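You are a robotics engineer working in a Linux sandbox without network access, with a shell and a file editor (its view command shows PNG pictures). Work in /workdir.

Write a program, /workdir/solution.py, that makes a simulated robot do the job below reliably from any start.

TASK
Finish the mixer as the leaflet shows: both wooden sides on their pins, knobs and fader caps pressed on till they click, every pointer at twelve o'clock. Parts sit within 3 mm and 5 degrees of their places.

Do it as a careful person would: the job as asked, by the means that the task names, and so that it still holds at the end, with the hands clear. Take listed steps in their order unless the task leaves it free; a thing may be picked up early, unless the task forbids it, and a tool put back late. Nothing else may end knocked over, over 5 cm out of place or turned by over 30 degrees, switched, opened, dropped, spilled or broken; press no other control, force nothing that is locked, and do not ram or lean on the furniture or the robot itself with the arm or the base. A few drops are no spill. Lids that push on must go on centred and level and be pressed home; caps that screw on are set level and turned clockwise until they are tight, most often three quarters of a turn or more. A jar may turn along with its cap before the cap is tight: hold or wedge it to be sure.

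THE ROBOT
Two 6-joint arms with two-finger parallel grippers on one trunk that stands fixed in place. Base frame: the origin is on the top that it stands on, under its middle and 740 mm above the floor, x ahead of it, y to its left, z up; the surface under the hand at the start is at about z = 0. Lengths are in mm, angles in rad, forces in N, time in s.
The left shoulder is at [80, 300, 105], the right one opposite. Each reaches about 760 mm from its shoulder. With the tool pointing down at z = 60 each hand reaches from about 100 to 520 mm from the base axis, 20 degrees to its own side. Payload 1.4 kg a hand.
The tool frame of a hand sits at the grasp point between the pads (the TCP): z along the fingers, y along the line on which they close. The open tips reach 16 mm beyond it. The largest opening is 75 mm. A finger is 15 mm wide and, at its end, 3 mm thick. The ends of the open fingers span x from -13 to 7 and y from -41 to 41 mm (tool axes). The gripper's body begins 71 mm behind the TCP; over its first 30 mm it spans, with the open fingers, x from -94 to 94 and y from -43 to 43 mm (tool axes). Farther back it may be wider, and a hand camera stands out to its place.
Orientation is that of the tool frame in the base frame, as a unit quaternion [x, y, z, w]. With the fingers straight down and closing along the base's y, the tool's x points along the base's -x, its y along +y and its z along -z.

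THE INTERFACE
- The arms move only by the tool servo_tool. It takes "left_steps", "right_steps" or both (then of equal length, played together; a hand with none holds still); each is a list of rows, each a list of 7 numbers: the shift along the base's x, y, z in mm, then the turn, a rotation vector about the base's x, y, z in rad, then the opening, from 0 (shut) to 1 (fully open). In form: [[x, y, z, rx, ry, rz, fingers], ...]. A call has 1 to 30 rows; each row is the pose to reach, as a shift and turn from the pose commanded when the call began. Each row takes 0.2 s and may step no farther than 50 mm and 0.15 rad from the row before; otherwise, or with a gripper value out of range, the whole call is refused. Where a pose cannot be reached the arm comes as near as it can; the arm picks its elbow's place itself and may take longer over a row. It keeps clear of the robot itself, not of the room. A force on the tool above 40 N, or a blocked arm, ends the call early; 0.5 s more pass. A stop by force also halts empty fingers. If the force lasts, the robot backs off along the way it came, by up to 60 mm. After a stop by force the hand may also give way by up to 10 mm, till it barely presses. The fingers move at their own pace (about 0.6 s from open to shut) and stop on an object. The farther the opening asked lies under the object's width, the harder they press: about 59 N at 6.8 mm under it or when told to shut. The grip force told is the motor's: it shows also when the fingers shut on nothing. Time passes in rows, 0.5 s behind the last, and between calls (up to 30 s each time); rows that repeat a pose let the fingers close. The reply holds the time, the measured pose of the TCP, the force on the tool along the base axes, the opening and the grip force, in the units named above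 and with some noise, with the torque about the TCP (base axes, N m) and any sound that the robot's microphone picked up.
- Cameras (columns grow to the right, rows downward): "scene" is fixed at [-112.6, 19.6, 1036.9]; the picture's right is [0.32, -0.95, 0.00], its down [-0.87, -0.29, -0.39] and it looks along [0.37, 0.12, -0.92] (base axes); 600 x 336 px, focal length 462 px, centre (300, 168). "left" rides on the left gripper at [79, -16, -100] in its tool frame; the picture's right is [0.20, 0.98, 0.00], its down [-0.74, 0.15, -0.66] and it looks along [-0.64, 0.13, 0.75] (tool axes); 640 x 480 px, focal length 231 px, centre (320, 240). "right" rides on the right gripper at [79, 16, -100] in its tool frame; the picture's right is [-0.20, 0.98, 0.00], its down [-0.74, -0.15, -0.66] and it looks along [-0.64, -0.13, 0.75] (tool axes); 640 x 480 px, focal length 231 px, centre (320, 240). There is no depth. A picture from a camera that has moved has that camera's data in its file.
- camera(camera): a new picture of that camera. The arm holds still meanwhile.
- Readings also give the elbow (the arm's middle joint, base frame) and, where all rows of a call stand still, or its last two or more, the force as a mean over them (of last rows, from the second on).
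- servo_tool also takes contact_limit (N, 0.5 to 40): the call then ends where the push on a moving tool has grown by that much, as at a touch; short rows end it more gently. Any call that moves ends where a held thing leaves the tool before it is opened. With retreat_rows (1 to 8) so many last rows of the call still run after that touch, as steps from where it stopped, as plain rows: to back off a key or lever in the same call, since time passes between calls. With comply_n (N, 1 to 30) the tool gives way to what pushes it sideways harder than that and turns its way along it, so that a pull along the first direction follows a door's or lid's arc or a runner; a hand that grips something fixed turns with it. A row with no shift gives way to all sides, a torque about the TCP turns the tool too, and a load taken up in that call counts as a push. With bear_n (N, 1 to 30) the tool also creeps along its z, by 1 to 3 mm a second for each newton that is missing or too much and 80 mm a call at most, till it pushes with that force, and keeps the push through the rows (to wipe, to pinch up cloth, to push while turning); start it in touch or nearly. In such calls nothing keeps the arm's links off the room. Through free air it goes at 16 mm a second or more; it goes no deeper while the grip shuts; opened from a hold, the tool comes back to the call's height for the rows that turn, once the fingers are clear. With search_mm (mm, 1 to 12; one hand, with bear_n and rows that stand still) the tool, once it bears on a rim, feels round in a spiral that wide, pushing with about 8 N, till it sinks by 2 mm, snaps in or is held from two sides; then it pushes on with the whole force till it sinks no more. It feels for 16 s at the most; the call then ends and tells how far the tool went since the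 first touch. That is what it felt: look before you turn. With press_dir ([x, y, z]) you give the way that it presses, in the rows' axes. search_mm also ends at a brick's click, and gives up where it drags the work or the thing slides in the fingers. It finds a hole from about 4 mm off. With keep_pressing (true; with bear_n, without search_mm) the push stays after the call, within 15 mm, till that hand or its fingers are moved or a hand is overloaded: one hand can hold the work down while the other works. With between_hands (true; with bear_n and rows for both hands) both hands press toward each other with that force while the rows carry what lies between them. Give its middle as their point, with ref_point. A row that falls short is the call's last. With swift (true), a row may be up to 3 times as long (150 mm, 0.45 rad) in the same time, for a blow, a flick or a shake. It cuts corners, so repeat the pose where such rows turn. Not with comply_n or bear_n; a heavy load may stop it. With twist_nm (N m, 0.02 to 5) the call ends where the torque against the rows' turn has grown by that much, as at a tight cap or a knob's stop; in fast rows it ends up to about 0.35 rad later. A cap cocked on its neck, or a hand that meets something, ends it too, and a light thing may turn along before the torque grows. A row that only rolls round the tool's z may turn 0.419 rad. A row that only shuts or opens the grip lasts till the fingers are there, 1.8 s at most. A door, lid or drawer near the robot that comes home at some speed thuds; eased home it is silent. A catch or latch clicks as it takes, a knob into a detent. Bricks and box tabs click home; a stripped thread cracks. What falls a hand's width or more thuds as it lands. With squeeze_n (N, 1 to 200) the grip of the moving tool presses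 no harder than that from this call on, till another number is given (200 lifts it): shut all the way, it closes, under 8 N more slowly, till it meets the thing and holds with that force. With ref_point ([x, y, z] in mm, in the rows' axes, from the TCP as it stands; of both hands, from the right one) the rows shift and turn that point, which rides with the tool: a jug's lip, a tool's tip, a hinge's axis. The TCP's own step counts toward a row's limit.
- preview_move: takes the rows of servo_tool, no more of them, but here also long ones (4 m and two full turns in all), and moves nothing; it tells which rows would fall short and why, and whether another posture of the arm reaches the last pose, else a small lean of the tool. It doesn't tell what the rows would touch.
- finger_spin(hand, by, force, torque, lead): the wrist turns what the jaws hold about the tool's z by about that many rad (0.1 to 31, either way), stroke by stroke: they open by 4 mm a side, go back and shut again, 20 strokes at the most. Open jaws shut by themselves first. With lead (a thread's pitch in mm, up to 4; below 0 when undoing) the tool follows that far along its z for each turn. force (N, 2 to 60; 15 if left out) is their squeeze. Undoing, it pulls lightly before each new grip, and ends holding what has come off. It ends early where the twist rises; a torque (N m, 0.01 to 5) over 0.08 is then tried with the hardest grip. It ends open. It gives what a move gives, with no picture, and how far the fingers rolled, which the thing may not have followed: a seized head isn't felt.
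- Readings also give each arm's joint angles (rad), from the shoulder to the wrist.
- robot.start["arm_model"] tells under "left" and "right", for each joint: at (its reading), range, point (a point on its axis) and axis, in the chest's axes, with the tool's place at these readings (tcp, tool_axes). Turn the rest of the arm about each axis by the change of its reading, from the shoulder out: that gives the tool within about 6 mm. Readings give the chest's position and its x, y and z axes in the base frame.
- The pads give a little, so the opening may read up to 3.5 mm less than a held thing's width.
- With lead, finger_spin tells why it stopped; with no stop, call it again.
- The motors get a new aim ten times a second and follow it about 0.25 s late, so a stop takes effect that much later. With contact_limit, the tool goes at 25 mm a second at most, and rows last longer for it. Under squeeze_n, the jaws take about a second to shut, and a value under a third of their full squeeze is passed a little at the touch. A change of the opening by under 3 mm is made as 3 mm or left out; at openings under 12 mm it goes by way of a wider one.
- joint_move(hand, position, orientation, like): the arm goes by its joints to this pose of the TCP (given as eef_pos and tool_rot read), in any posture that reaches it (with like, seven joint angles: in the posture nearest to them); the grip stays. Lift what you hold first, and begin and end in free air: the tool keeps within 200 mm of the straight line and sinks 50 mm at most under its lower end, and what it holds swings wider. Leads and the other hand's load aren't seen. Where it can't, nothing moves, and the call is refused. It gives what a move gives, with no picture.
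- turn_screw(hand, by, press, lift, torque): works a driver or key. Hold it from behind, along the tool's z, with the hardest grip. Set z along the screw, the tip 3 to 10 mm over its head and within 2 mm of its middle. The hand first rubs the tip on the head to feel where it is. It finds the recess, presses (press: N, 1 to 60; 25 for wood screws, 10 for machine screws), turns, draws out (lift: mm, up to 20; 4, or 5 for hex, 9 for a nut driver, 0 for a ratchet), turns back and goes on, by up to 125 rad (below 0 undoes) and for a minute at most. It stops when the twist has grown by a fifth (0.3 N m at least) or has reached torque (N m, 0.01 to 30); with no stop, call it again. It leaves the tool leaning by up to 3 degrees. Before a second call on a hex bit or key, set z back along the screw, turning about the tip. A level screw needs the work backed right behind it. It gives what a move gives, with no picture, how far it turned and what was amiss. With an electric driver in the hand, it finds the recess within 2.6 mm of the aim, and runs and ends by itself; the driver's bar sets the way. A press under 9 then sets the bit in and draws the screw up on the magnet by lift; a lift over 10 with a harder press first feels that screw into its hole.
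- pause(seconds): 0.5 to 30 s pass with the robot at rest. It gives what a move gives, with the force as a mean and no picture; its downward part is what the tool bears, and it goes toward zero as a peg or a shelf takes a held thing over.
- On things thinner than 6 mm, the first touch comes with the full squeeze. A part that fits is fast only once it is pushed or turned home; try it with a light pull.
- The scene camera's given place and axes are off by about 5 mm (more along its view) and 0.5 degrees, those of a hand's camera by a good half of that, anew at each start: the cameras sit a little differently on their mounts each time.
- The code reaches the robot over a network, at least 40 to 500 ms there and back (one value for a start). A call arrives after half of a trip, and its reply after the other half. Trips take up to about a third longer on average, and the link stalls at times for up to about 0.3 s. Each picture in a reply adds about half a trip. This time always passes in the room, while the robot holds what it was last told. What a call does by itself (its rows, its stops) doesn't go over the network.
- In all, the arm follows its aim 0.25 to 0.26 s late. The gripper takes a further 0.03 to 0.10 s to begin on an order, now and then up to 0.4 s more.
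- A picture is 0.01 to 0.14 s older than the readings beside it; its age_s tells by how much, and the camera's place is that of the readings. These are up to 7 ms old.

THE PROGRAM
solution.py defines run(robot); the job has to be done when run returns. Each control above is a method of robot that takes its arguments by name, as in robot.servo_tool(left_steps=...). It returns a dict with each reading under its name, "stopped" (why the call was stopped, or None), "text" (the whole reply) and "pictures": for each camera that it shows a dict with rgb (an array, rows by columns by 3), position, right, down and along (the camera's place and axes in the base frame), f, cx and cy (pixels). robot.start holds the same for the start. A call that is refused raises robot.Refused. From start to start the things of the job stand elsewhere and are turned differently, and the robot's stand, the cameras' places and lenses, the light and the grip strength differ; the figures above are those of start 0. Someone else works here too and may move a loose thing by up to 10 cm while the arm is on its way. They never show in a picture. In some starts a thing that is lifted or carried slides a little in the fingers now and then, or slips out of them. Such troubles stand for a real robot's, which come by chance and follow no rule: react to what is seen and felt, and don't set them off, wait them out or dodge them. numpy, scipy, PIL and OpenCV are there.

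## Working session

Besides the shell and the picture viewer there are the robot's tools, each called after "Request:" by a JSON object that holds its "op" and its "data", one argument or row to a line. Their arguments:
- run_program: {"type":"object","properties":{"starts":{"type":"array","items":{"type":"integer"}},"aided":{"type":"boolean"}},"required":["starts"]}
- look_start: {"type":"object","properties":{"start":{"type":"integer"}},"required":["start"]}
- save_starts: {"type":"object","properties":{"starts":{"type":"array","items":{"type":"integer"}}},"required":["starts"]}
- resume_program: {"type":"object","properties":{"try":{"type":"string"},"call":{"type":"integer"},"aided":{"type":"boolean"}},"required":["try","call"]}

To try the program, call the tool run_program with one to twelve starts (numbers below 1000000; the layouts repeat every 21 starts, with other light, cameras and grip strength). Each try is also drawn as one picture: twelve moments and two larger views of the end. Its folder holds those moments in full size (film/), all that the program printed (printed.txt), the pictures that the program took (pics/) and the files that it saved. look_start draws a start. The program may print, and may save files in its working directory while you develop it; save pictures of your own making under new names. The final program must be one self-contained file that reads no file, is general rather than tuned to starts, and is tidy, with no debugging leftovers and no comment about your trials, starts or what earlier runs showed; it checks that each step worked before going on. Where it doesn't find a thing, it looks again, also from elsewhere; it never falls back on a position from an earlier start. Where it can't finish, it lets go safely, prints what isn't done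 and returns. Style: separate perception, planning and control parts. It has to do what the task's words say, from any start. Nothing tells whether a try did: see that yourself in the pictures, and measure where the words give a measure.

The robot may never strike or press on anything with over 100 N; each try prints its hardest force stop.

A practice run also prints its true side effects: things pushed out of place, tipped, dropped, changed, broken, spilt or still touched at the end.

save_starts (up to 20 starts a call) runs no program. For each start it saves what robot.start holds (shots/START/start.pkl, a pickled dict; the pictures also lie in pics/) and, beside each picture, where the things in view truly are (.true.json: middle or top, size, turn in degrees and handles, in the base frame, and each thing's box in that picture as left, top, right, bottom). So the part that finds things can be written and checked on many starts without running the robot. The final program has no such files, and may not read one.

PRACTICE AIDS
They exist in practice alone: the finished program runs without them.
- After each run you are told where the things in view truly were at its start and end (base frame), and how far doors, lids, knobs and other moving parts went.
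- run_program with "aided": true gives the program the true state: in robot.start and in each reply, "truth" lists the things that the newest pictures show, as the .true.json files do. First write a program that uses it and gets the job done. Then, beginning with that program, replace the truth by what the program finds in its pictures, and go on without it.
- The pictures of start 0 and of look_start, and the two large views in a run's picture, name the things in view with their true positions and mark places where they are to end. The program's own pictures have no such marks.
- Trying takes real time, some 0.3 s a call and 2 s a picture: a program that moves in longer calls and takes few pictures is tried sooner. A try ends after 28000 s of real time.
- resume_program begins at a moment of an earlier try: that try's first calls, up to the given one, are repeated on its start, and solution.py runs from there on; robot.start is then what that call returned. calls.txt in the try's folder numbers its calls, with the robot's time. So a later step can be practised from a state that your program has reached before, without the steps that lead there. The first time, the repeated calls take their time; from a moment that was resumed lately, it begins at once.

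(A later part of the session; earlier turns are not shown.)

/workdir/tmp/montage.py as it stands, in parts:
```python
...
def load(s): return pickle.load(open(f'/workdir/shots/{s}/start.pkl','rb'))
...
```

```bash
cd /workdir; cat > tmp/tab.py <<'E'
import json,pickle,numpy as np
for s in range(0,40):
    th={}
    for c in ['scene','left','right']:
        for t in json.load(open(f'shots/{s}/pics/000_{c}.true.json'))['things']:
            th[(t['name'],tuple(t.get('centre',[0])))]=t
    d=pickle.load(open(f'shots/{s}/start.pkl','rb'))
    m=[t for t in th.values() if t['name']=='mixer']
    sp=[t for t in th.values() if 'side' in t['name']]
    print(s,len(th),[(t['centre'][:2],t['yaw']) for t in m],[(t['centre'][:2],t['yaw']) for t in sp], round(d['pictures']['left']['f']),round(d['pictures']['right']['f']), d['left_eef_pos'],d['right_eef_pos'], set(t['name'] for t in th.values())-{'mixer','walnut side panel','red mixer knob','blue mixer knob','yellow mixer knob','white fader cap','green fader cap'}, set(t.get('tilt') for t in th.values()))
    for t in th.values():
        if 'tilt' not in t and s<10: print('    ',t)
E
python3 tmp/tab.py
```

```text
0 16 [([351.0, 87.0], -89.0)] [([294.0, 243.0], -90.0), ([197.0, -29.0], -175.0)] 231 231 [395.3, 294.7, 123.7] [399.5, -295.2, 126.7] set() {0}
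1 16 [([327.0, 20.0], -90.0)] [([252.0, 171.0], -91.0), ([518.0, -253.0], 94.0)] 231 231 [395.2, 295.8, 106.8] [398.5, -294.1, 127.4] set() {0}
2 16 [([321.0, -134.0], -89.0)] [([321.0, 39.0], -98.0), ([325.0, -283.0], -89.0)] 231 231 [397.0, 295.2, 112.2] [396.2, -295.7, 119.2] set() {0}
3 16 [([256.0, 265.0], -93.0)] [([408.0, 624.0], 93.0), ([183.0, 15.0], 13.0)] 231 231 [188.9, 630.1, 114.4] [386.2, -219.3, 123.2] set() {0}
4 16 [([279.0, 365.0], -1.0)] [([101.0, 569.0], -4.0), ([435.0, 64.0], 100.0)] 231 231 [398.1, 295.1, 110.4] [306.1, -295.9, 124.1] set() {0}
5 16 [([317.0, -17.0], 175.0)] [([142.0, 291.0], 178.0), ([264.0, -158.0], -94.0)] 231 231 [396.2, 295.1, 113.4] [397.2, -295.2, 119.5] set() {0}
6 16 [([288.0, -211.0], 176.0)] [([194.0, -60.0], 80.0), ([286.0, -347.0], -86.0)] 231 231 [398.2, 294.8, 112.9] [189.2, -629.3, 116.2] set() {0}
7 16 [([276.0, -11.0], -93.0)] [([450.0, 153.0], -10.0), ([382.0, -182.0], -94.0)] 231 231 [397.7, 295.2, 112.5] [396.7, -295.3, 119.1] set() {0}
8 16 [([341.0, -28.0], -94.0)] [([267.0, 130.0], 92.0), ([325.0, -183.0], -89.0)] 231 231 [396.5, 295.4, 113.0] [399.0, -294.9, 119.6] set() {0}
9 16 [([322.0, -409.0], -89.0)] [([253.0, -247.0], -87.0), ([243.0, -578.0], -87.0)] 231 231 [397.8, 295.4, 113.7] [398.9, -295.2, 119.1] {'band t-shirt'} {0, None}
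     {'name': 'band t-shirt', 'centre': [317.0, 63.0, 30.0], 'corners': [[208.0, 77.0, 19.0], [332.0, -52.0, 36.0], [415.0, 77.0, 16.0], [242.0, 166.0, 2.0]], 'top_z': 89.0, 'own_corners': [[211.0, 104.0, 3.0], [310.0, -4.0, 1.0], [320.0, 22.0, 1.0], [282.0, 144.0, 1.0]], 'lies_open': 0.19, 'neck': [396.0, 50.0, 4.0]}
10 16 [([320.0, -6.0], -92.0)] [([153.0, -48.0], -14.0), ([335.0, -173.0], -99.0)] 231 231 [396.4, 295.0, 117.2] [396.5, -295.7, 119.1] set() {0}
11 16 [([353.0, -126.0], -89.0)] [([146.0, -21.0], 26.0), ([384.0, -419.0], -94.0)] 231 231 [397.1, 295.0, 122.1] [395.2, -295.9, 125.1] set() {0}
12 16 [([326.0, -124.0], -86.0)] [([295.0, 39.0], -91.0), ([325.0, -283.0], -89.0)] 231 231 [398.5, 295.5, 114.4] [396.4, -295.8, 119.6] {'band t-shirt'} {0, None}
13 16 [([281.0, -14.0], -84.0)] [([326.0, 150.0], -88.0), ([296.0, -181.0], -88.0)] 231 231 [396.9, 295.3, 112.5] [397.4, -294.8, 119.2] set() {0}
14 16 [([304.0, 61.0], 2.0)] [([362.0, 252.0], 85.0), ([325.0, -83.0], -89.0)] 231 231 [398.8, 295.5, 111.6] [397.5, -295.5, 119.2] set() {0}
15 16 [([317.0, -157.0], -86.0)] [([309.0, 8.0], -93.0), ([446.0, -205.0], -177.0)] 231 231 [397.7, 295.3, 113.2] [397.1, -295.6, 119.4] set() {0}
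16 16 [([261.0, 96.0], 96.0)] [([570.0, 322.0], 92.0), ([311.0, -73.0], -92.0)] 231 231 [397.6, 295.0, 113.8] [396.0, -295.5, 120.5] set() {0}
17 16 [([351.0, 17.0], -91.0)] [([126.0, -23.0], 15.0), ([219.0, -158.0], 92.0)] 231 231 [397.6, 294.3, 114.0] [394.7, -294.7, 120.7] set() {0}
18 16 [([323.0, -22.0], -89.0)] [([325.0, 143.0], -91.0), ([155.0, -87.0], -177.0)] 231 231 [398.2, 295.8, 120.4] [397.4, -295.4, 118.8] set() {0}
19 16 [([348.0, -128.0], -85.0)] [([386.0, 59.0], -89.0), ([312.0, -283.0], -91.0)] 231 231 [397.8, 295.0, 113.3] [398.4, -295.2, 119.4] {'band t-shirt'} {0, None}
20 16 [([206.0, -20.0], 2.0)] [([242.0, 203.0], 92.0), ([397.0, -45.0], 18.0)] 231 231 [396.3, 295.1, 107.4] [398.3, -295.1, 120.4] set() {0}
21 16 [([351.0, 87.0], -89.0)] [([294.0, 243.0], -90.0), ([197.0, -29.0], -175.0)] 231 231 [395.3, 295.0, 123.7] [399.2, -295.3, 126.7] set() {0}
22 16 [([327.0, 20.0], -90.0)] [([252.0, 171.0], -91.0), ([518.0, -253.0], 94.0)] 231 231 [395.2, 295.5, 106.8] [398.7, -294.3, 127.5] set() {0}
23 16 [([321.0, -134.0], -89.0)] [([321.0, 39.0], -98.0), ([325.0, -283.0], -89.0)] 231 231 [397.1, 295.1, 112.3] [396.3, -295.8, 119.2] set() {0}
24 16 [([256.0, 265.0], -93.0)] [([408.0, 624.0], 93.0), ([183.0, 15.0], 13.0)] 231 231 [188.8, 629.4, 113.9] [386.8, -220.8, 122.3] set() {0}
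25 16 [([279.0, 365.0], -1.0)] [([101.0, 569.0], -4.0), ([435.0, 64.0], 100.0)] 231 231 [398.5, 294.7, 110.1] [306.2, -296.0, 124.4] {'modular synthesiser'} {0}
26 16 [([317.0, -17.0], 175.0)] [([142.0, 291.0], 178.0), ([264.0, -158.0], -94.0)] 231 231 [396.2, 295.1, 113.4] [397.4, -295.4, 119.6] set() {0}
27 16 [([288.0, -211.0], 176.0)] [([194.0, -60.0], 80.0), ([286.0, -347.0], -86.0)] 231 231 [397.8, 295.0, 112.7] [189.2, -629.5, 116.1] set() {0}
28 16 [([276.0, -11.0], -93.0)] [([450.0, 153.0], -10.0), ([382.0, -182.0], -94.0)] 231 231 [397.6, 295.4, 112.6] [396.3, -295.4, 119.1] set() {0}
29 16 [([341.0, -28.0], -94.0)] [([267.0, 130.0], 92.0), ([325.0, -183.0], -89.0)] 231 231 [396.2, 295.3, 112.8] [399.1, -294.9, 119.4] set() {0}
30 16 [([322.0, -409.0], -89.0)] [([253.0, -247.0], -87.0), ([243.0, -578.0], -87.0)] 231 231 [398.0, 295.3, 113.8] [399.0, -295.0, 119.2] {'mixer leaflet', 'band t-shirt'} {0, None}
31 16 [([320.0, -6.0], -92.0)] [([153.0, -48.0], -14.0), ([335.0, -173.0], -99.0)] 231 231 [396.4, 295.2, 117.3] [396.3, -295.4, 119.0] set() {0}
32 16 [([353.0, -126.0], -89.0)] [([146.0, -21.0], 26.0), ([384.0, -419.0], -94.0)] 231 231 [397.3, 295.1, 121.6] [395.0, -295.9, 125.0] set() {0}
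33 16 [([326.0, -124.0], -86.0)] [([295.0, 39.0], -91.0), ([325.0, -283.0], -89.0)] 231 231 [398.5, 295.3, 114.4] [396.4, -295.6, 119.5] set() {0}
34 16 [([281.0, -14.0], -84.0)] [([326.0, 150.0], -88.0), ([296.0, -181.0], -88.0)] 231 231 [397.2, 295.1, 112.4] [396.8, -294.8, 118.8] set() {0}
35 16 [([304.0, 61.0], 2.0)] [([362.0, 252.0], 85.0), ([325.0, -83.0], -89.0)] 231 231 [399.4, 295.6, 111.8] [397.6, -295.3, 119.2] {'green patch plug'} {0, 90}
36 16 [([317.0, -157.0], -86.0)] [([309.0, 8.0], -93.0), ([446.0, -205.0], -177.0)] 231 231 [397.9, 295.5, 113.3] [397.2, -295.5, 119.6] set() {0}
37 16 [([261.0, 96.0], 96.0)] [([570.0, 322.0], 92.0), ([311.0, -73.0], -92.0)] 231 231 [397.5, 294.9, 114.0] [396.1, -295.2, 120.4] set() {0}
38 16 [([351.0, 17.0], -91.0)] [([126.0, -23.0], 15.0), ([219.0, -158.0], 92.0)] 231 231 [397.4, 294.5, 114.4] [394.7, -294.7, 121.2] set() {0}
39 16 [([323.0, -22.0], -89.0)] [([325.0, 143.0], -91.0), ([155.0, -87.0], -177.0)] 231 231 [398.6, 295.7, 120.4] [397.4, -295.2, 119.1] set() {0}
```

View /workdir/runs/003_start5/pics/000_scene.png

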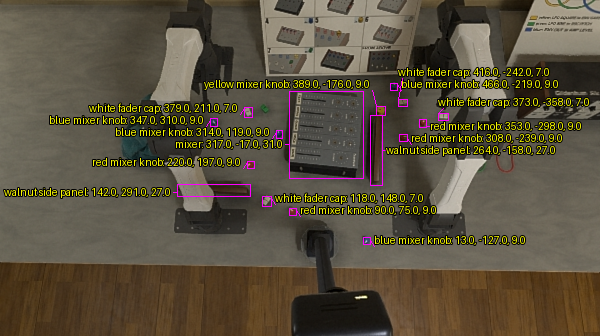

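```bash
cd /workdir; mkdir -p dev; cat > dev/explore_lib.py <<'E'
import numpy as np, pickle, time
from scipy.spatial.transform import Rotation as Rot
DOWN=np.array([[-1.,0,0],[0,1,0],[0,0,-1]])
def Rz(a): return Rot.from_euler('z',a,degrees=True).as_matrix()
def Ry(a): return Rot.from_euler('y',a,degrees=True).as_matrix()
def Rx(a): return Rot.from_euler('x',a,degrees=True).as_matrix()
class X:
    def __init__(s,robot):
        s.r=robot; s.last=robot.start; s.grip={'left':1.,'right':1.}; s.log=[]
    def pose(s,h):
        return np.array(s.last[h+'_eef_pos']),Rot.from_quat(s.last[h+'_tool_rot']).as_matrix()
    def rel(s,h,d,rv=(0,0,0),g=None,step=40,hold=1,n=None,**kw):
        if g is not None: s.grip[h]=g
        d=np.array(d,float); rv=np.array(rv,float)
        n=n or max(1,int(np.ceil(max(np.linalg.norm(d)/step,np.linalg.norm(rv)/0.14))))
        rows=[list(d*(i+1)/n)+list(rv*(i+1)/n)+[s.grip[h]] for i in range(n)]
        rows+= [rows[-1]]*hold
        t=time.time()
        s.last=s.r.servo_tool(**{h+'_steps':rows},**kw)
        p,R=s.pose(h)
        print('move',h,np.round(d,1),np.round(rv,2),'->',p,np.round(np.degrees(Rot.from_matrix(R@DOWN.T).as_rotvec()),1),'F',s.last[h+'_wrist_force'],'T',s.last[h+'_torque'],'open',s.last[h+'_opening'],s.last['stopped'],'clk',s.last['clock'],'pics',list(s.last.get('pictures',{})),round(time.time()-t,2))
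        return s.last
    def go(s,h,p,R=None,**kw):
        p0,R0=s.pose(h)
        rv=Rot.from_matrix(R@R0.T).as_rotvec() if R is not None else np.zeros(3)
        return s.rel(h,np.array(p)-p0,rv,**kw)
    def pic(s,c):
        t=time.time()
        r=s.r.camera(camera=c); s.log.append(r); 
        print('pic',c,round(time.time()-t,2),list(r.keys()) if len(s.log)==1 else '')
        return r
    def save(s): pickle.dump(s.log,open('log.pkl','wb'))
E
cat dev/explore_lib.py > solution.py; cat >> solution.py <<'E'
def run(robot):
    x=X(robot); h='left'
    x.go(h,[380,290,200],DOWN); print(x.last['text'])
    x.go(h,[380,90,200],DOWN); r=x.pic(h); print(r['text']); print(r.get('truth'))
    x.pic('scene')
    x.go(h,[330,90,170],Ry(-25)@DOWN); x.pic(h)
    x.go(h,[300,90,200],Ry(-40)@DOWN); x.pic(h)
    x.go(h,[330,90,140],DOWN); x.pic(h)
    x.go(h,[330,90,110],Ry(25)@DOWN); x.pic(h)
    x.go(h,[330,150,85],Ry(25)@DOWN); x.pic(h)
    x.go(h,[330,30,85],Ry(25)@DOWN); x.pic(h)
    x.go(h,[380,90,85],DOWN); x.pic(h)
    x.go(h,[380,150,85],DOWN); x.pic(h)
    x.go(h,[310,90,85],DOWN); x.pic(h)
    x.go(h,[310,190,85],DOWN); x.pic(h)
    x.go(h,[294,220,90],Rz(-80)@DOWN); x.pic(h)
    x.go(h,[350,180,90],Rz(-80)@DOWN); x.pic(h)
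    x.pic('scene')
    x.save()
E
```

```text
(no output)
```

Request:
{"op": "run_program", "data": {
  "starts": [0],
  "aided": true
}}

```text
start 0: the program ran to its end; ended at 19 s after 29 calls; force stops 0; side effects: none; picture: runs/004_start0/film.png
truly, at the start (base frame, mm): mixer middle [351.0, 87.0, 31.0], turned -89.0 degrees; walnut side panel middle [294.0, 243.0, 27.0], turned -90.0 degrees; walnut side panel middle [197.0, -29.0, 27.0], turned -175.0 degrees; red mixer knob middle [276.0, 321.0, 9.0], turned 143.0 degrees; red mixer knob middle [265.0, -239.0, 9.0], turned 38.0 degrees; red mixer knob middle [419.0, 375.0, 9.0], turned 169.0 degrees; red mixer knob middle [124.0, -181.0, 9.0], turned 9.0 degrees; blue mixer knob middle [339.0, 361.0, 9.0], turned -157.0 degrees; blue mixer knob middle [462.0, -94.0, 9.0], turned -134.0 degrees; blue mixer knob middle [332.0, -238.0, 9.0], turned 19.0 degrees; blue mixer knob middle [371.0, 314.0, 9.0], turned 164.0 degrees; yellow mixer knob middle [276.0, -102.0, 9.0], turned -39.0 degrees; white fader cap middle [185.0, 433.0, 7.0], turned 145.0 degrees; white fader cap middle [392.0, -222.0, 7.0], turned 157.0 degrees; white fader cap middle [167.0, 240.0, 7.0], turned -101.0 degrees; white fader cap middle [403.0, -101.0, 7.0], turned 80.0 degrees
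truly, at the end (base frame, mm): mixer middle [351.0, 88.0, 31.0], turned -88.0 degrees; walnut side panel middle [294.0, 243.0, 27.0], turned -90.0 degrees; walnut side panel middle [197.0, -29.0, 27.0], turned -175.0 degrees; red mixer knob middle [265.0, -239.0, 9.0], turned 38.0 degrees; red mixer knob middle [124.0, -181.0, 9.0], turned 9.0 degrees; blue mixer knob middle [462.0, -94.0, 9.0], turned -134.0 degrees; blue mixer knob middle [332.0, -238.0, 9.0], turned 19.0 degrees; yellow mixer knob middle [276.0, -102.0, 9.0], turned -39.0 degrees; white fader cap middle [185.0, 433.0, 7.0], turned 145.0 degrees; white fader cap middle [392.0, -222.0, 7.0], turned 157.0 degrees; white fader cap middle [167.0, 240.0, 7.0], turned -101.0 degrees; white fader cap middle [403.0, -101.0, 7.0], turned 80.0 degrees; green fader cap middle [468.0, 273.0, 7.0], turned -122.0 degrees; green patch plug middle [405.0, -331.0, 5.0], turned 90.0 degrees; green patch plug middle [405.0, -369.0, 5.0], turned 90.0 degrees; red patch plug middle [405.0, -406.0, 5.0], turned 90.0 degrees
white fader cap', 'centre': [167.0, 240.0, 7.0], 'size': [14.0, 24.0, 14.0], 'yaw': -101.0, 'tilt': 0, 'foot_top_z': [0.0, 14.0]}, {'name': 'white fader cap', 'centre': [403.0, -101.0, 7.0], 'size': [14.0, 24.0, 14.0], 'yaw': 80.0, 'tilt': 0, 'foot_top_z': [0.0, 14.0]}]
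pic scene 0.7 
move left [ -57.7 -191.9   18.6] [ 0.01 -0.45 -0.  ] -> [329.2  88.9 171.3] [  0.  -25.   -0.3] F [2.3, -2.3, 0.9] T [-0.03, 0.05, -0.01] open 75.0 None clk 3.7 pics [] 1.88
pic left 1.09 
move left [-29.2   1.1  28.7] [-0.   -0.26  0.01] -> [301.2  90.4 200.6] [  0.2 -40.    0.1] F [2.7, -2.2, 3.6] T [0.02, 0.06, -0.02] open 75.0 None clk 4.9 pics [] 0.99
pic left 1.16 
move left [ 28.8  -0.4 -60.6] [-0.   0.7 -0. ] -> [326.6  89.7 143.1] [ 0.2 -1.4  0.2] F [-3.7, 1.8, -2.0] T [0.02, -0.07, 0.05] open 75.0 None clk 6.8 pics [] 1.66
pic left 1.27 
move left [  3.4   0.3 -33.1] [-0.    0.46 -0.  ] -> [327.8  90.8 132.6] [0.1 5.  0.3] F [-3.6, 0.3, -1.4] T [0.02, -0.02, 0.04] open 75.0 None clk 7.8 pics [] 1.02
pic left 0.98 
move left [  2.2  59.2 -47.6] [-0.    0.35 -0.01] -> [328.8 103.  123.7] [-0.7  8.7  0.3] F [2.2, -0.6, 0.6] T [0.09, 0.02, 0.03] open 75.0 None clk 8.7 pics [] 0.77
pic left 0.94 
move left [  1.2 -73.  -38.7] [ 0.01  0.28 -0.01] -> [328.3 101.7 119.4] [-0.5  9.6  0.3] F [-1.5, 0.9, -0.4] T [0.05, -0.01, -0.02] open 75.0 None clk 9.6 pics [] 0.72
pic left 1.0 
move left [ 51.7 -11.7 -34.4] [ 0.01 -0.17 -0.01] -> [376.4  88.4  85.5] [-0.5  1.   0. ] F [-4.2, 2.7, -0.8] T [-0.01, 0.06, 0.02] open 75.0 None clk 10.8 pics [] 1.22
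pic left 0.91 
move left [ 3.6 61.6 -0.5] [ 0.01 -0.02  0.  ] -> [385.6 141.3  79.9] [-0.6 -0.6  0.1] F [3.2, -1.3, 1.4] T [-0.08, 0.02, 0.06] open 75.0 None clk 12.1 pics [] 0.94
pic left 1.11 
move left [-75.6 -51.3   5.1] [ 0.01  0.01 -0.  ] -> [307.9  97.3  84.1] [ 0.8  0.9 -0.3] F [0.5, -0.4, -0.5] T [0.01, -0.01, 0.01] open 75.0 None clk 13.5 pics [] 1.35
pic left 0.93 
move left [ 2.1 92.7  0.9] [-0.01 -0.02  0.01] -> [309.4 187.9  86.6] [ 0.2 -0.1  0.3] F [2.1, -1.5, 0.4] T [0.03, 0.06, 0.02] open 75.0 None clk 15.0 pics [] 1.08
pic left 0.93 
move left [-15.4  32.1   3.4] [-0.   0.  -1.4] -> [297.6 222.6  90.8] [ -0.1  -0.4 -79.4] F [2.6, -0.4, 1.0] T [-0.01, -0.03, 0.02] open 75.0 None clk 18.0 pics [] 2.45
pic left 1.29 
move left [ 52.4 -42.6  -0.8] [ 0.01  0.   -0.01] -> [346.8 182.7  91.5] [ -0.2  -0.4 -80.6] F [-2.8, 1.6, -1.3] T [-0.03, -0.02, -0.02] open 75.0 None clk 19.3 pics [] 0.99
pic left 0.85 
pic scene 0.64
```

```bash
cd /workdir; ls runs/004_start0 runs/004_start0/*/; head -c 2500 runs/004_start0/printed.txt; echo; cat runs/004_start0/calls.txt | head -8
```

```text
runs/004_start0:
calls.txt
film
film.png
log.pkl
pics
printed.txt
solution.py

runs/004_start0/film/:
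00_0s.png
01_2s.png
02_2s.png
03_7s.png
04_7s.png
05_12s.png
06_12s.png
07_18s.png
08_18s.png
09_19s.png
10_19s.png
11_19s.png

runs/004_start0/pics/:
000_left.json
000_left.png
000_right.json
000_right.png
000_scene.json
000_scene.png
003_left.json
003_left.png
004_scene.json
004_scene.png
006_left.json
006_left.png
008_left.json
008_left.png
011_left.json
011_left.png
013_left.json
013_left.png
015_left.json
015_left.png
017_left.json
017_left.png
019_left.json
019_left.png
022_left.json
022_left.png
024_left.json
024_left.png
026_left.json
026_left.png
029_left.json
029_left.png
031_left.json
031_left.png
032_scene.json
032_scene.png
move left [-15.3  -4.7  76.3] [ 0.01 -0.02  0.  ] -> [388.2 293.9 146.3] [-0.5  2.1 -0.1] F [-1.6, -0.1, -2.4] T [-0.02, -0.04, 0.01] open 75.0 None clk 0.8 pics [] 0.97
clock: 0.8
left_eef_pos: [388.2, 293.9, 146.3]
left_tool_rot: [0.001, 1.0, -0.004, -0.018]
left_wrist_force: [-1.6, -0.1, -2.4]
left_torque: [-0.02, -0.04, 0.01]
left_opening: 75.0
left_grasp_force: 0.1
left_joint angles: [0.012, 0.44, 0.0, 1.21, 1.529, 1.562, 0.01]
left_elbow: [192.0, 298.2, 344.1]
left hand out of reach, approached as far as the arm can: row 1 (row 1: joint 4 at its end (1 is at the shoulder); short by 8.0 mm and 0.0 rad)
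right_eef_pos: [399.5, -295.0, 126.8]
right_tool_rot: [0.001, 1.0, 0.004, -0.01]
right_wrist_force: [0.1, -0.8, -0.1]
right_torque: [0.01, -0.02, -0.01]
right_opening: 75.0
right_grasp_force: 0.0
right_joint angles: [0.009, 0.463, 0.0, 1.251, 1.45, 1.562, 0.012]
right_elbow: [197.9, -299.0, 341.0]
left joints allow a turn about the tool's z of: [2.094, -2.094]
chest position: [0.1, 0.1, 105.0]
chest axes: [[1.0, 0.0, 0.0], [0.0, 1.0, 0.0], [0.0, 0.0, 1.0]]
move left [  -8.2 -203.9   53.7] [ 0.01 -0.04  0.  ] -> [387.7 281.9 151.4] [-0.5  1.   0.1] F [4.7, 1.3, 0.7] T [-0.06, 0.01, -0.03] open 75.0 None clk 1.5 pics [] 0.84
pic left 1.25 ['stopped', 'text', 'taken', 'truth', 'pictures']
taken
[{'name': 'mixer', 'centre': [351.0, 87.0, 31.0], 'size': [245.0, 190.0, 61.0], 'yaw': -89.0, 'tilt': 0, 'foot_top_z': [0.0, 61.0]}, {'name': 'walnut side panel', 'centre': [294.0, 243.0, 27.0], 'size': [16.0, 190.0, 54.0], 'yaw': -90.0, 'tilt': 0, 'foot_top_z': [0.0, 54.0]}, {'name': 'walnut side panel', 'centre': [197.0, -29.0, 27.0], 'size': [16.0, 190.0, 54.0], 'yaw': -175.0, 'tilt': 0, 'foot_top_z': [0.0, 54.0]}, {'name': 'red mixer knob', 'centre': [276.0, 321.0, 9.0], 'size': [17.0, 17.0, 18.0], 'yaw': 143.0, 'tilt': 0, 'foot_top_z': [0.0, 18.0]}, {'name': 'red mixer knob', 'centre': [265.0, -239.0, 9.0], 'size': [17.0, 17.0, 18.0], 'yaw': 38.0, 'tilt': 0, 'foot_top_z': [0.0, 18.0]}, {'name': 'red mixer knob', 'centre': [419.0, 375.0, 9.0], 'size': [17.0, 17.0, 18.0], 'yaw': 169.0, 'tilt': 0, 'foot_top_z': [0.0, 18.0]}, {'name': 'red mixer knob', 'centre': [124.0, -181.0, 9.0], 'size': [17.0, 17.0, 18.0], 'yaw': 9.0, 'tilt': 0, 'foot_top_z': [0.0, 18.0]}, {'name': 'blue mixer knob', 'centre': [339.0, 361.0, 9.0], 'size': [17.0, 17.0, 18.0], 'yaw': -157.0, 'tilt': 0, 'foot_top_z':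 [0.0, 18.0]}, {'name': 'blue mixer knob', 'centre': [462.0, -94.0, 9.0], 'size':
1 0.8 s servo_tool
2 1.5 s servo_tool
3 1.6 s camera
4 1.7 s camera
5 3.7 s servo_tool
6 3.7 s camera
7 4.9 s servo_tool
8 5.0 s camera
```

View /workdir/runs/004_start0/film.png

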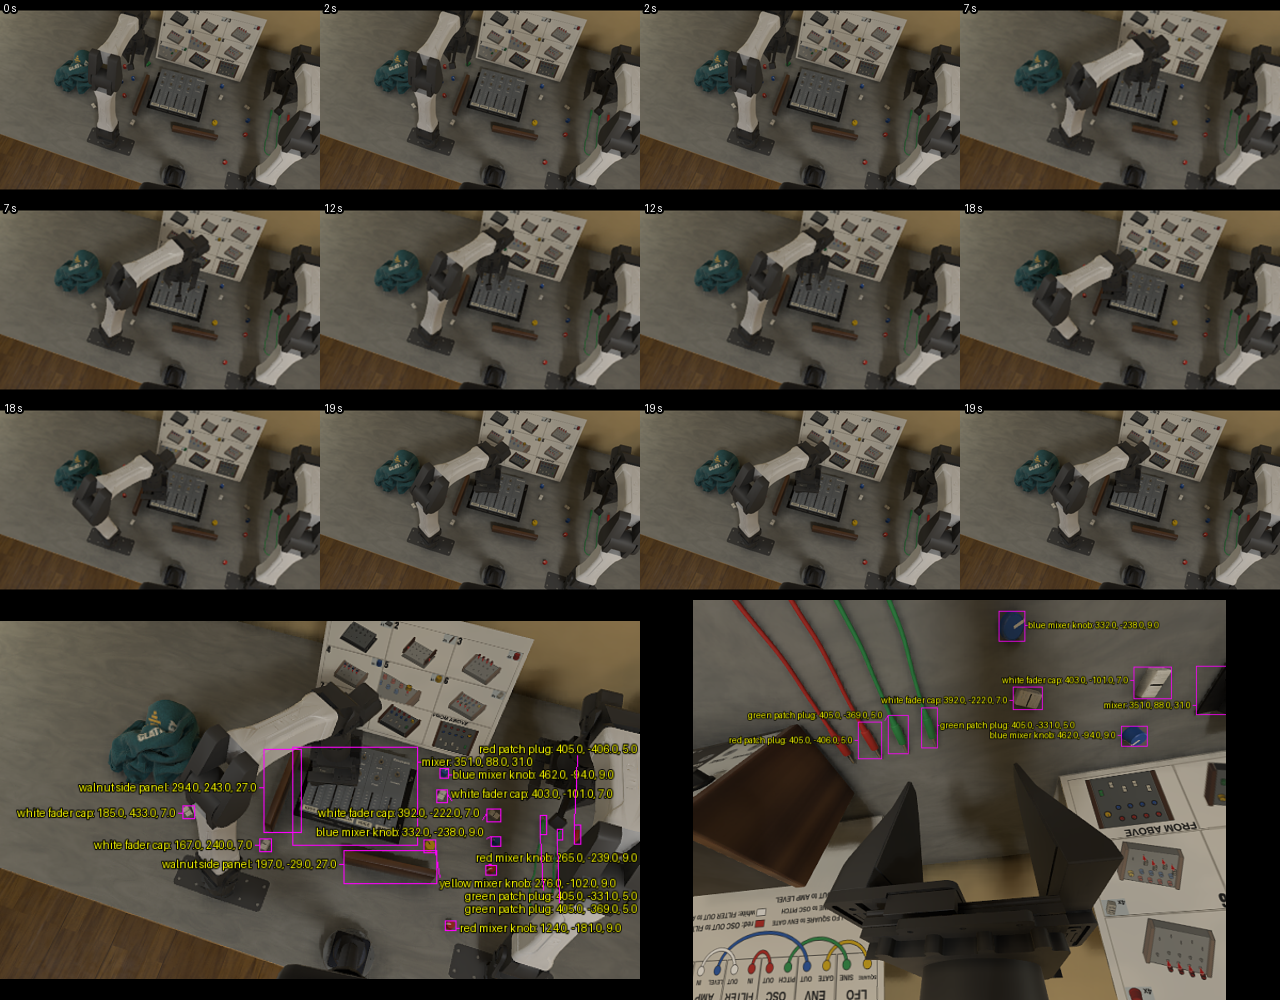

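```bash
cd /workdir; cat > dev/mont.py <<'E'
import sys
from PIL import Image, ImageDraw
def mont(files,out,cols=2,scale=1.0,rot=False,crop=None):
    ims=[]
    for f in files:
        im=Image.open(f).convert('RGB')
        if crop: im=im.crop(crop)
        if rot: im=im.rotate(180)
        im=im.resize((int(im.width*scale),int(im.height*scale)),Image.LANCZOS)
        ImageDraw.Draw(im).text((4,4),f.split('/')[-1],fill=(255,255,0)); ims.append(im)
    w=max(i.width for i in ims);h=max(i.height for i in ims)
    W=Image.new('RGB',(w*cols,h*((len(ims)+cols-1)//cols)))
    for i,im in enumerate(ims): W.paste(im,((i%cols)*w,(i//cols)*h))
    W.save(out)
if __name__=='__main__':
    import argparse
    a=argparse.ArgumentParser(); a.add_argument('out'); a.add_argument('files',nargs='+'); a.add_argument('-c',type=int,default=2); a.add_argument('-s',type=float,default=1); a.add_argument('-r',action='store_true'); a.add_argument('--crop',type=lambda s:tuple(map(int,s.split(','))))
    a=a.parse_args(); mont(a.files,a.out,a.c,a.s,a.r,a.crop)
E
P=runs/004_start0/pics; python3 dev/mont.py tmp/a.png $P/006_left.png $P/008_left.png $P/011_left.png $P/017_left.png -s 1.4 -r;  python3 dev/mont.py tmp/b.png $P/019_left.png $P/022_left.png $P/029_left.png $P/031_left.png -s 1.4 -r
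```

```text
(no output)
```

View /workdir/tmp/a.png

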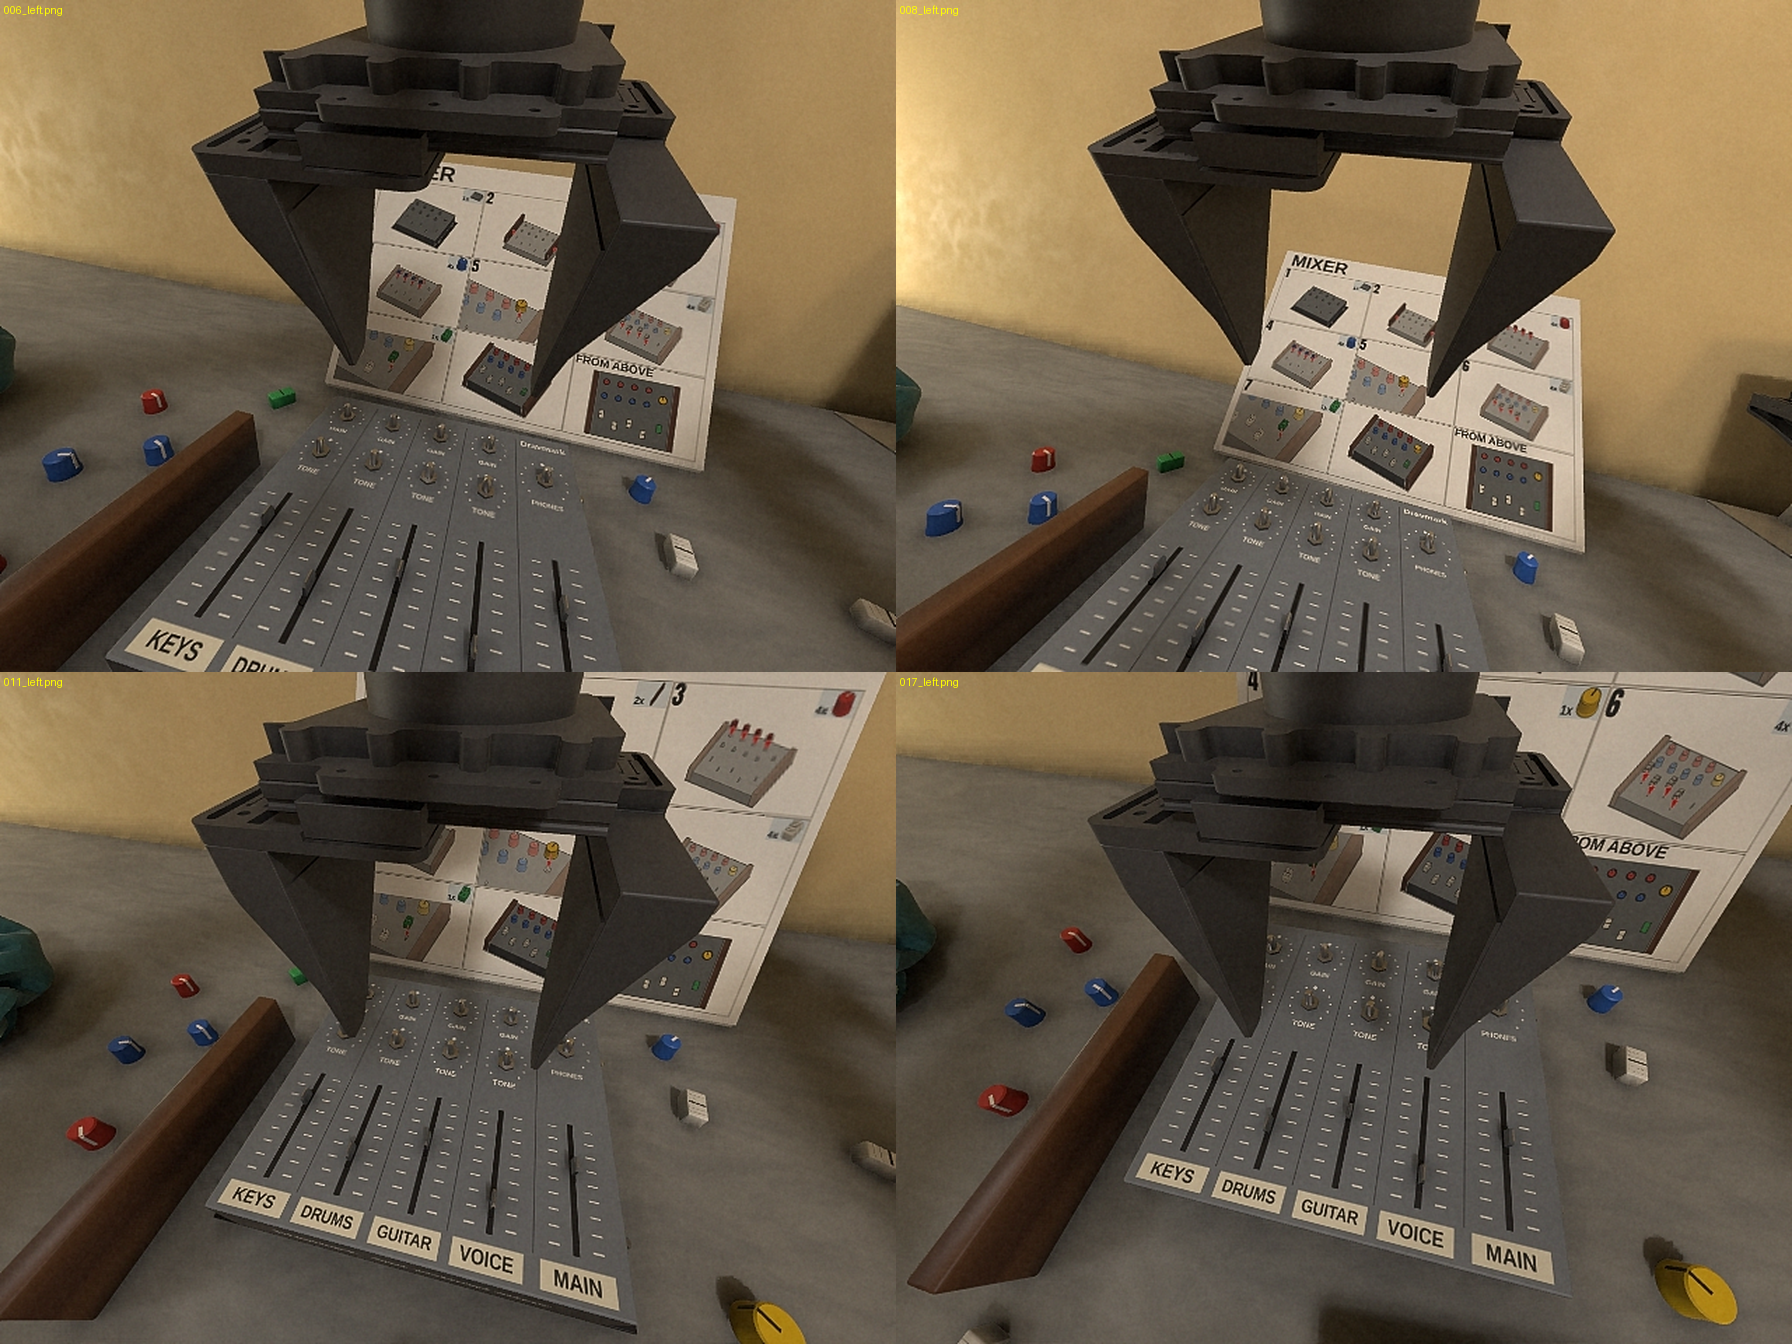

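View /workdir/tmp/b.png

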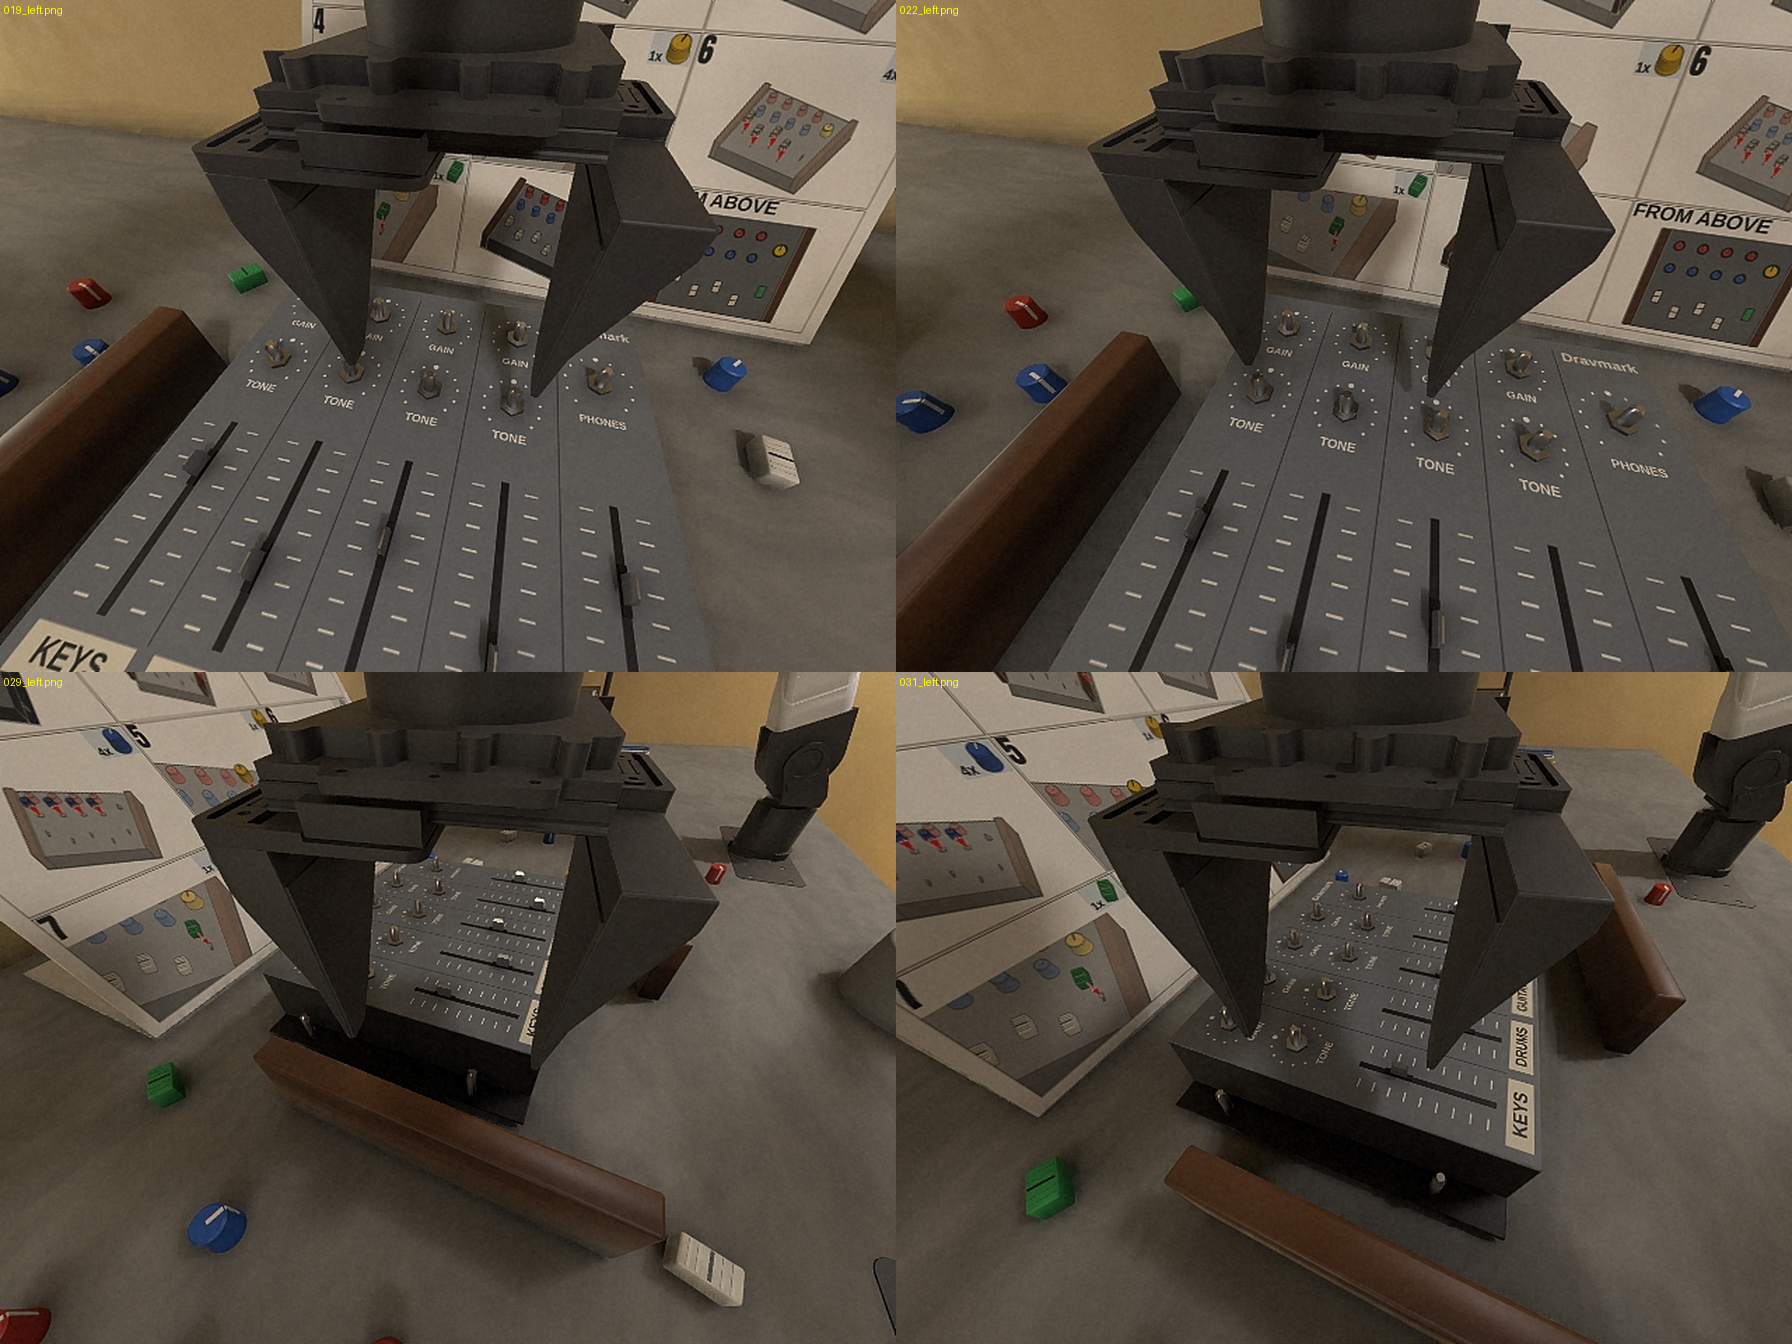

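```bash
cd /workdir; P=runs/004_start0/pics; python3 - <<'E'
from PIL import Image
P='/workdir/runs/004_start0/pics/'
def c(f,box,s): 
    im=Image.open(P+f).rotate(180).crop(box); return im.resize((im.width*s,im.height*s),Image.BICUBIC)
W=Image.new('RGB',(1800,1300))
W.paste(c('022_left.png',(230,210,530,340),6),(0,0))
W.paste(c('031_left.png',(180,220,480,420),3),(0,780))
W.paste(c('019_left.png',(110,300,410,480),3),(900,780))
W.save('/workdir/tmp/a.png')
E
```

```text
(no output)
```

View /workdir/tmp/a.png

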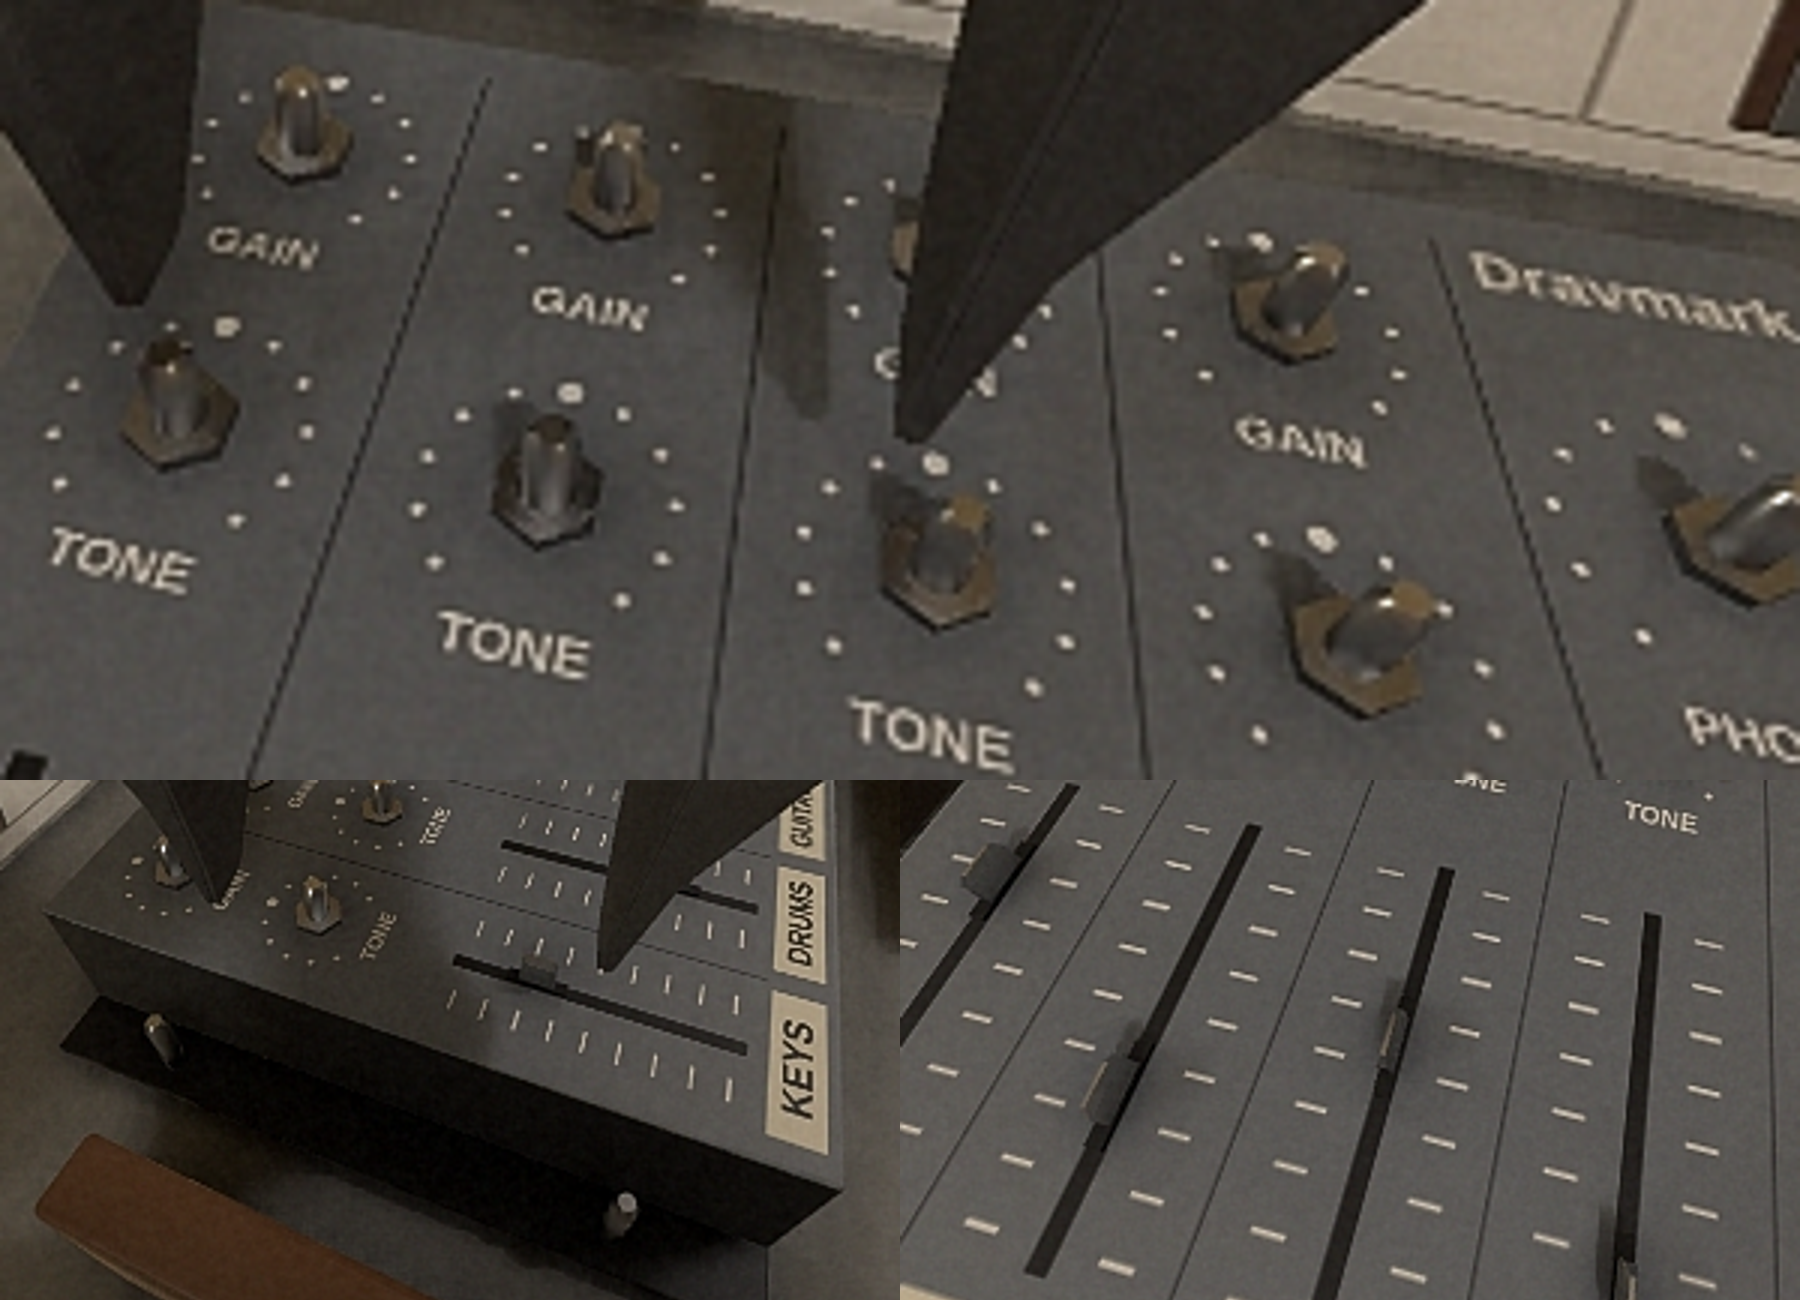

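```bash
cd /workdir; cat > dev/cam.py <<'E'
import json,numpy as np,cv2
from PIL import Image
def load(path):
    d=json.load(open(path.replace('.png','.json'))); d['rgb']=np.array(Image.open(path).convert('RGB'))
    for k in ('position','right','down','along'): d[k]=np.array(d[k],float)
    return d
def proj(c,P):
    Q=(np.asarray(P,float)-c['position'])@np.stack([c['right'],c['down'],c['along']]).T
    return np.stack([c['cx']+c['f']*Q[...,0]/Q[...,2],c['cy']+c['f']*Q[...,1]/Q[...,2]],-1)
E
python3 - <<'E'
import sys; sys.path.insert(0,'/workdir/dev')
from cam import *
out=[]
for f in ['011','019']:
    c=load(f'/workdir/runs/004_start0/pics/{f}_left.png')
    s=3.4
    v,u=np.mgrid[0:int(240*s),0:int(270*s)]
    P=np.stack([351+120-v/s,87+135-u/s,np.full(u.shape,47.)],-1)
    uv=proj(c,P).astype(np.float32)
    out.append(cv2.remap(c['rgb'],uv[...,0],uv[...,1],cv2.INTER_CUBIC))
Image.fromarray(np.hstack(out)).save('/workdir/tmp/a.png')
E
```

```text
(no output)
```

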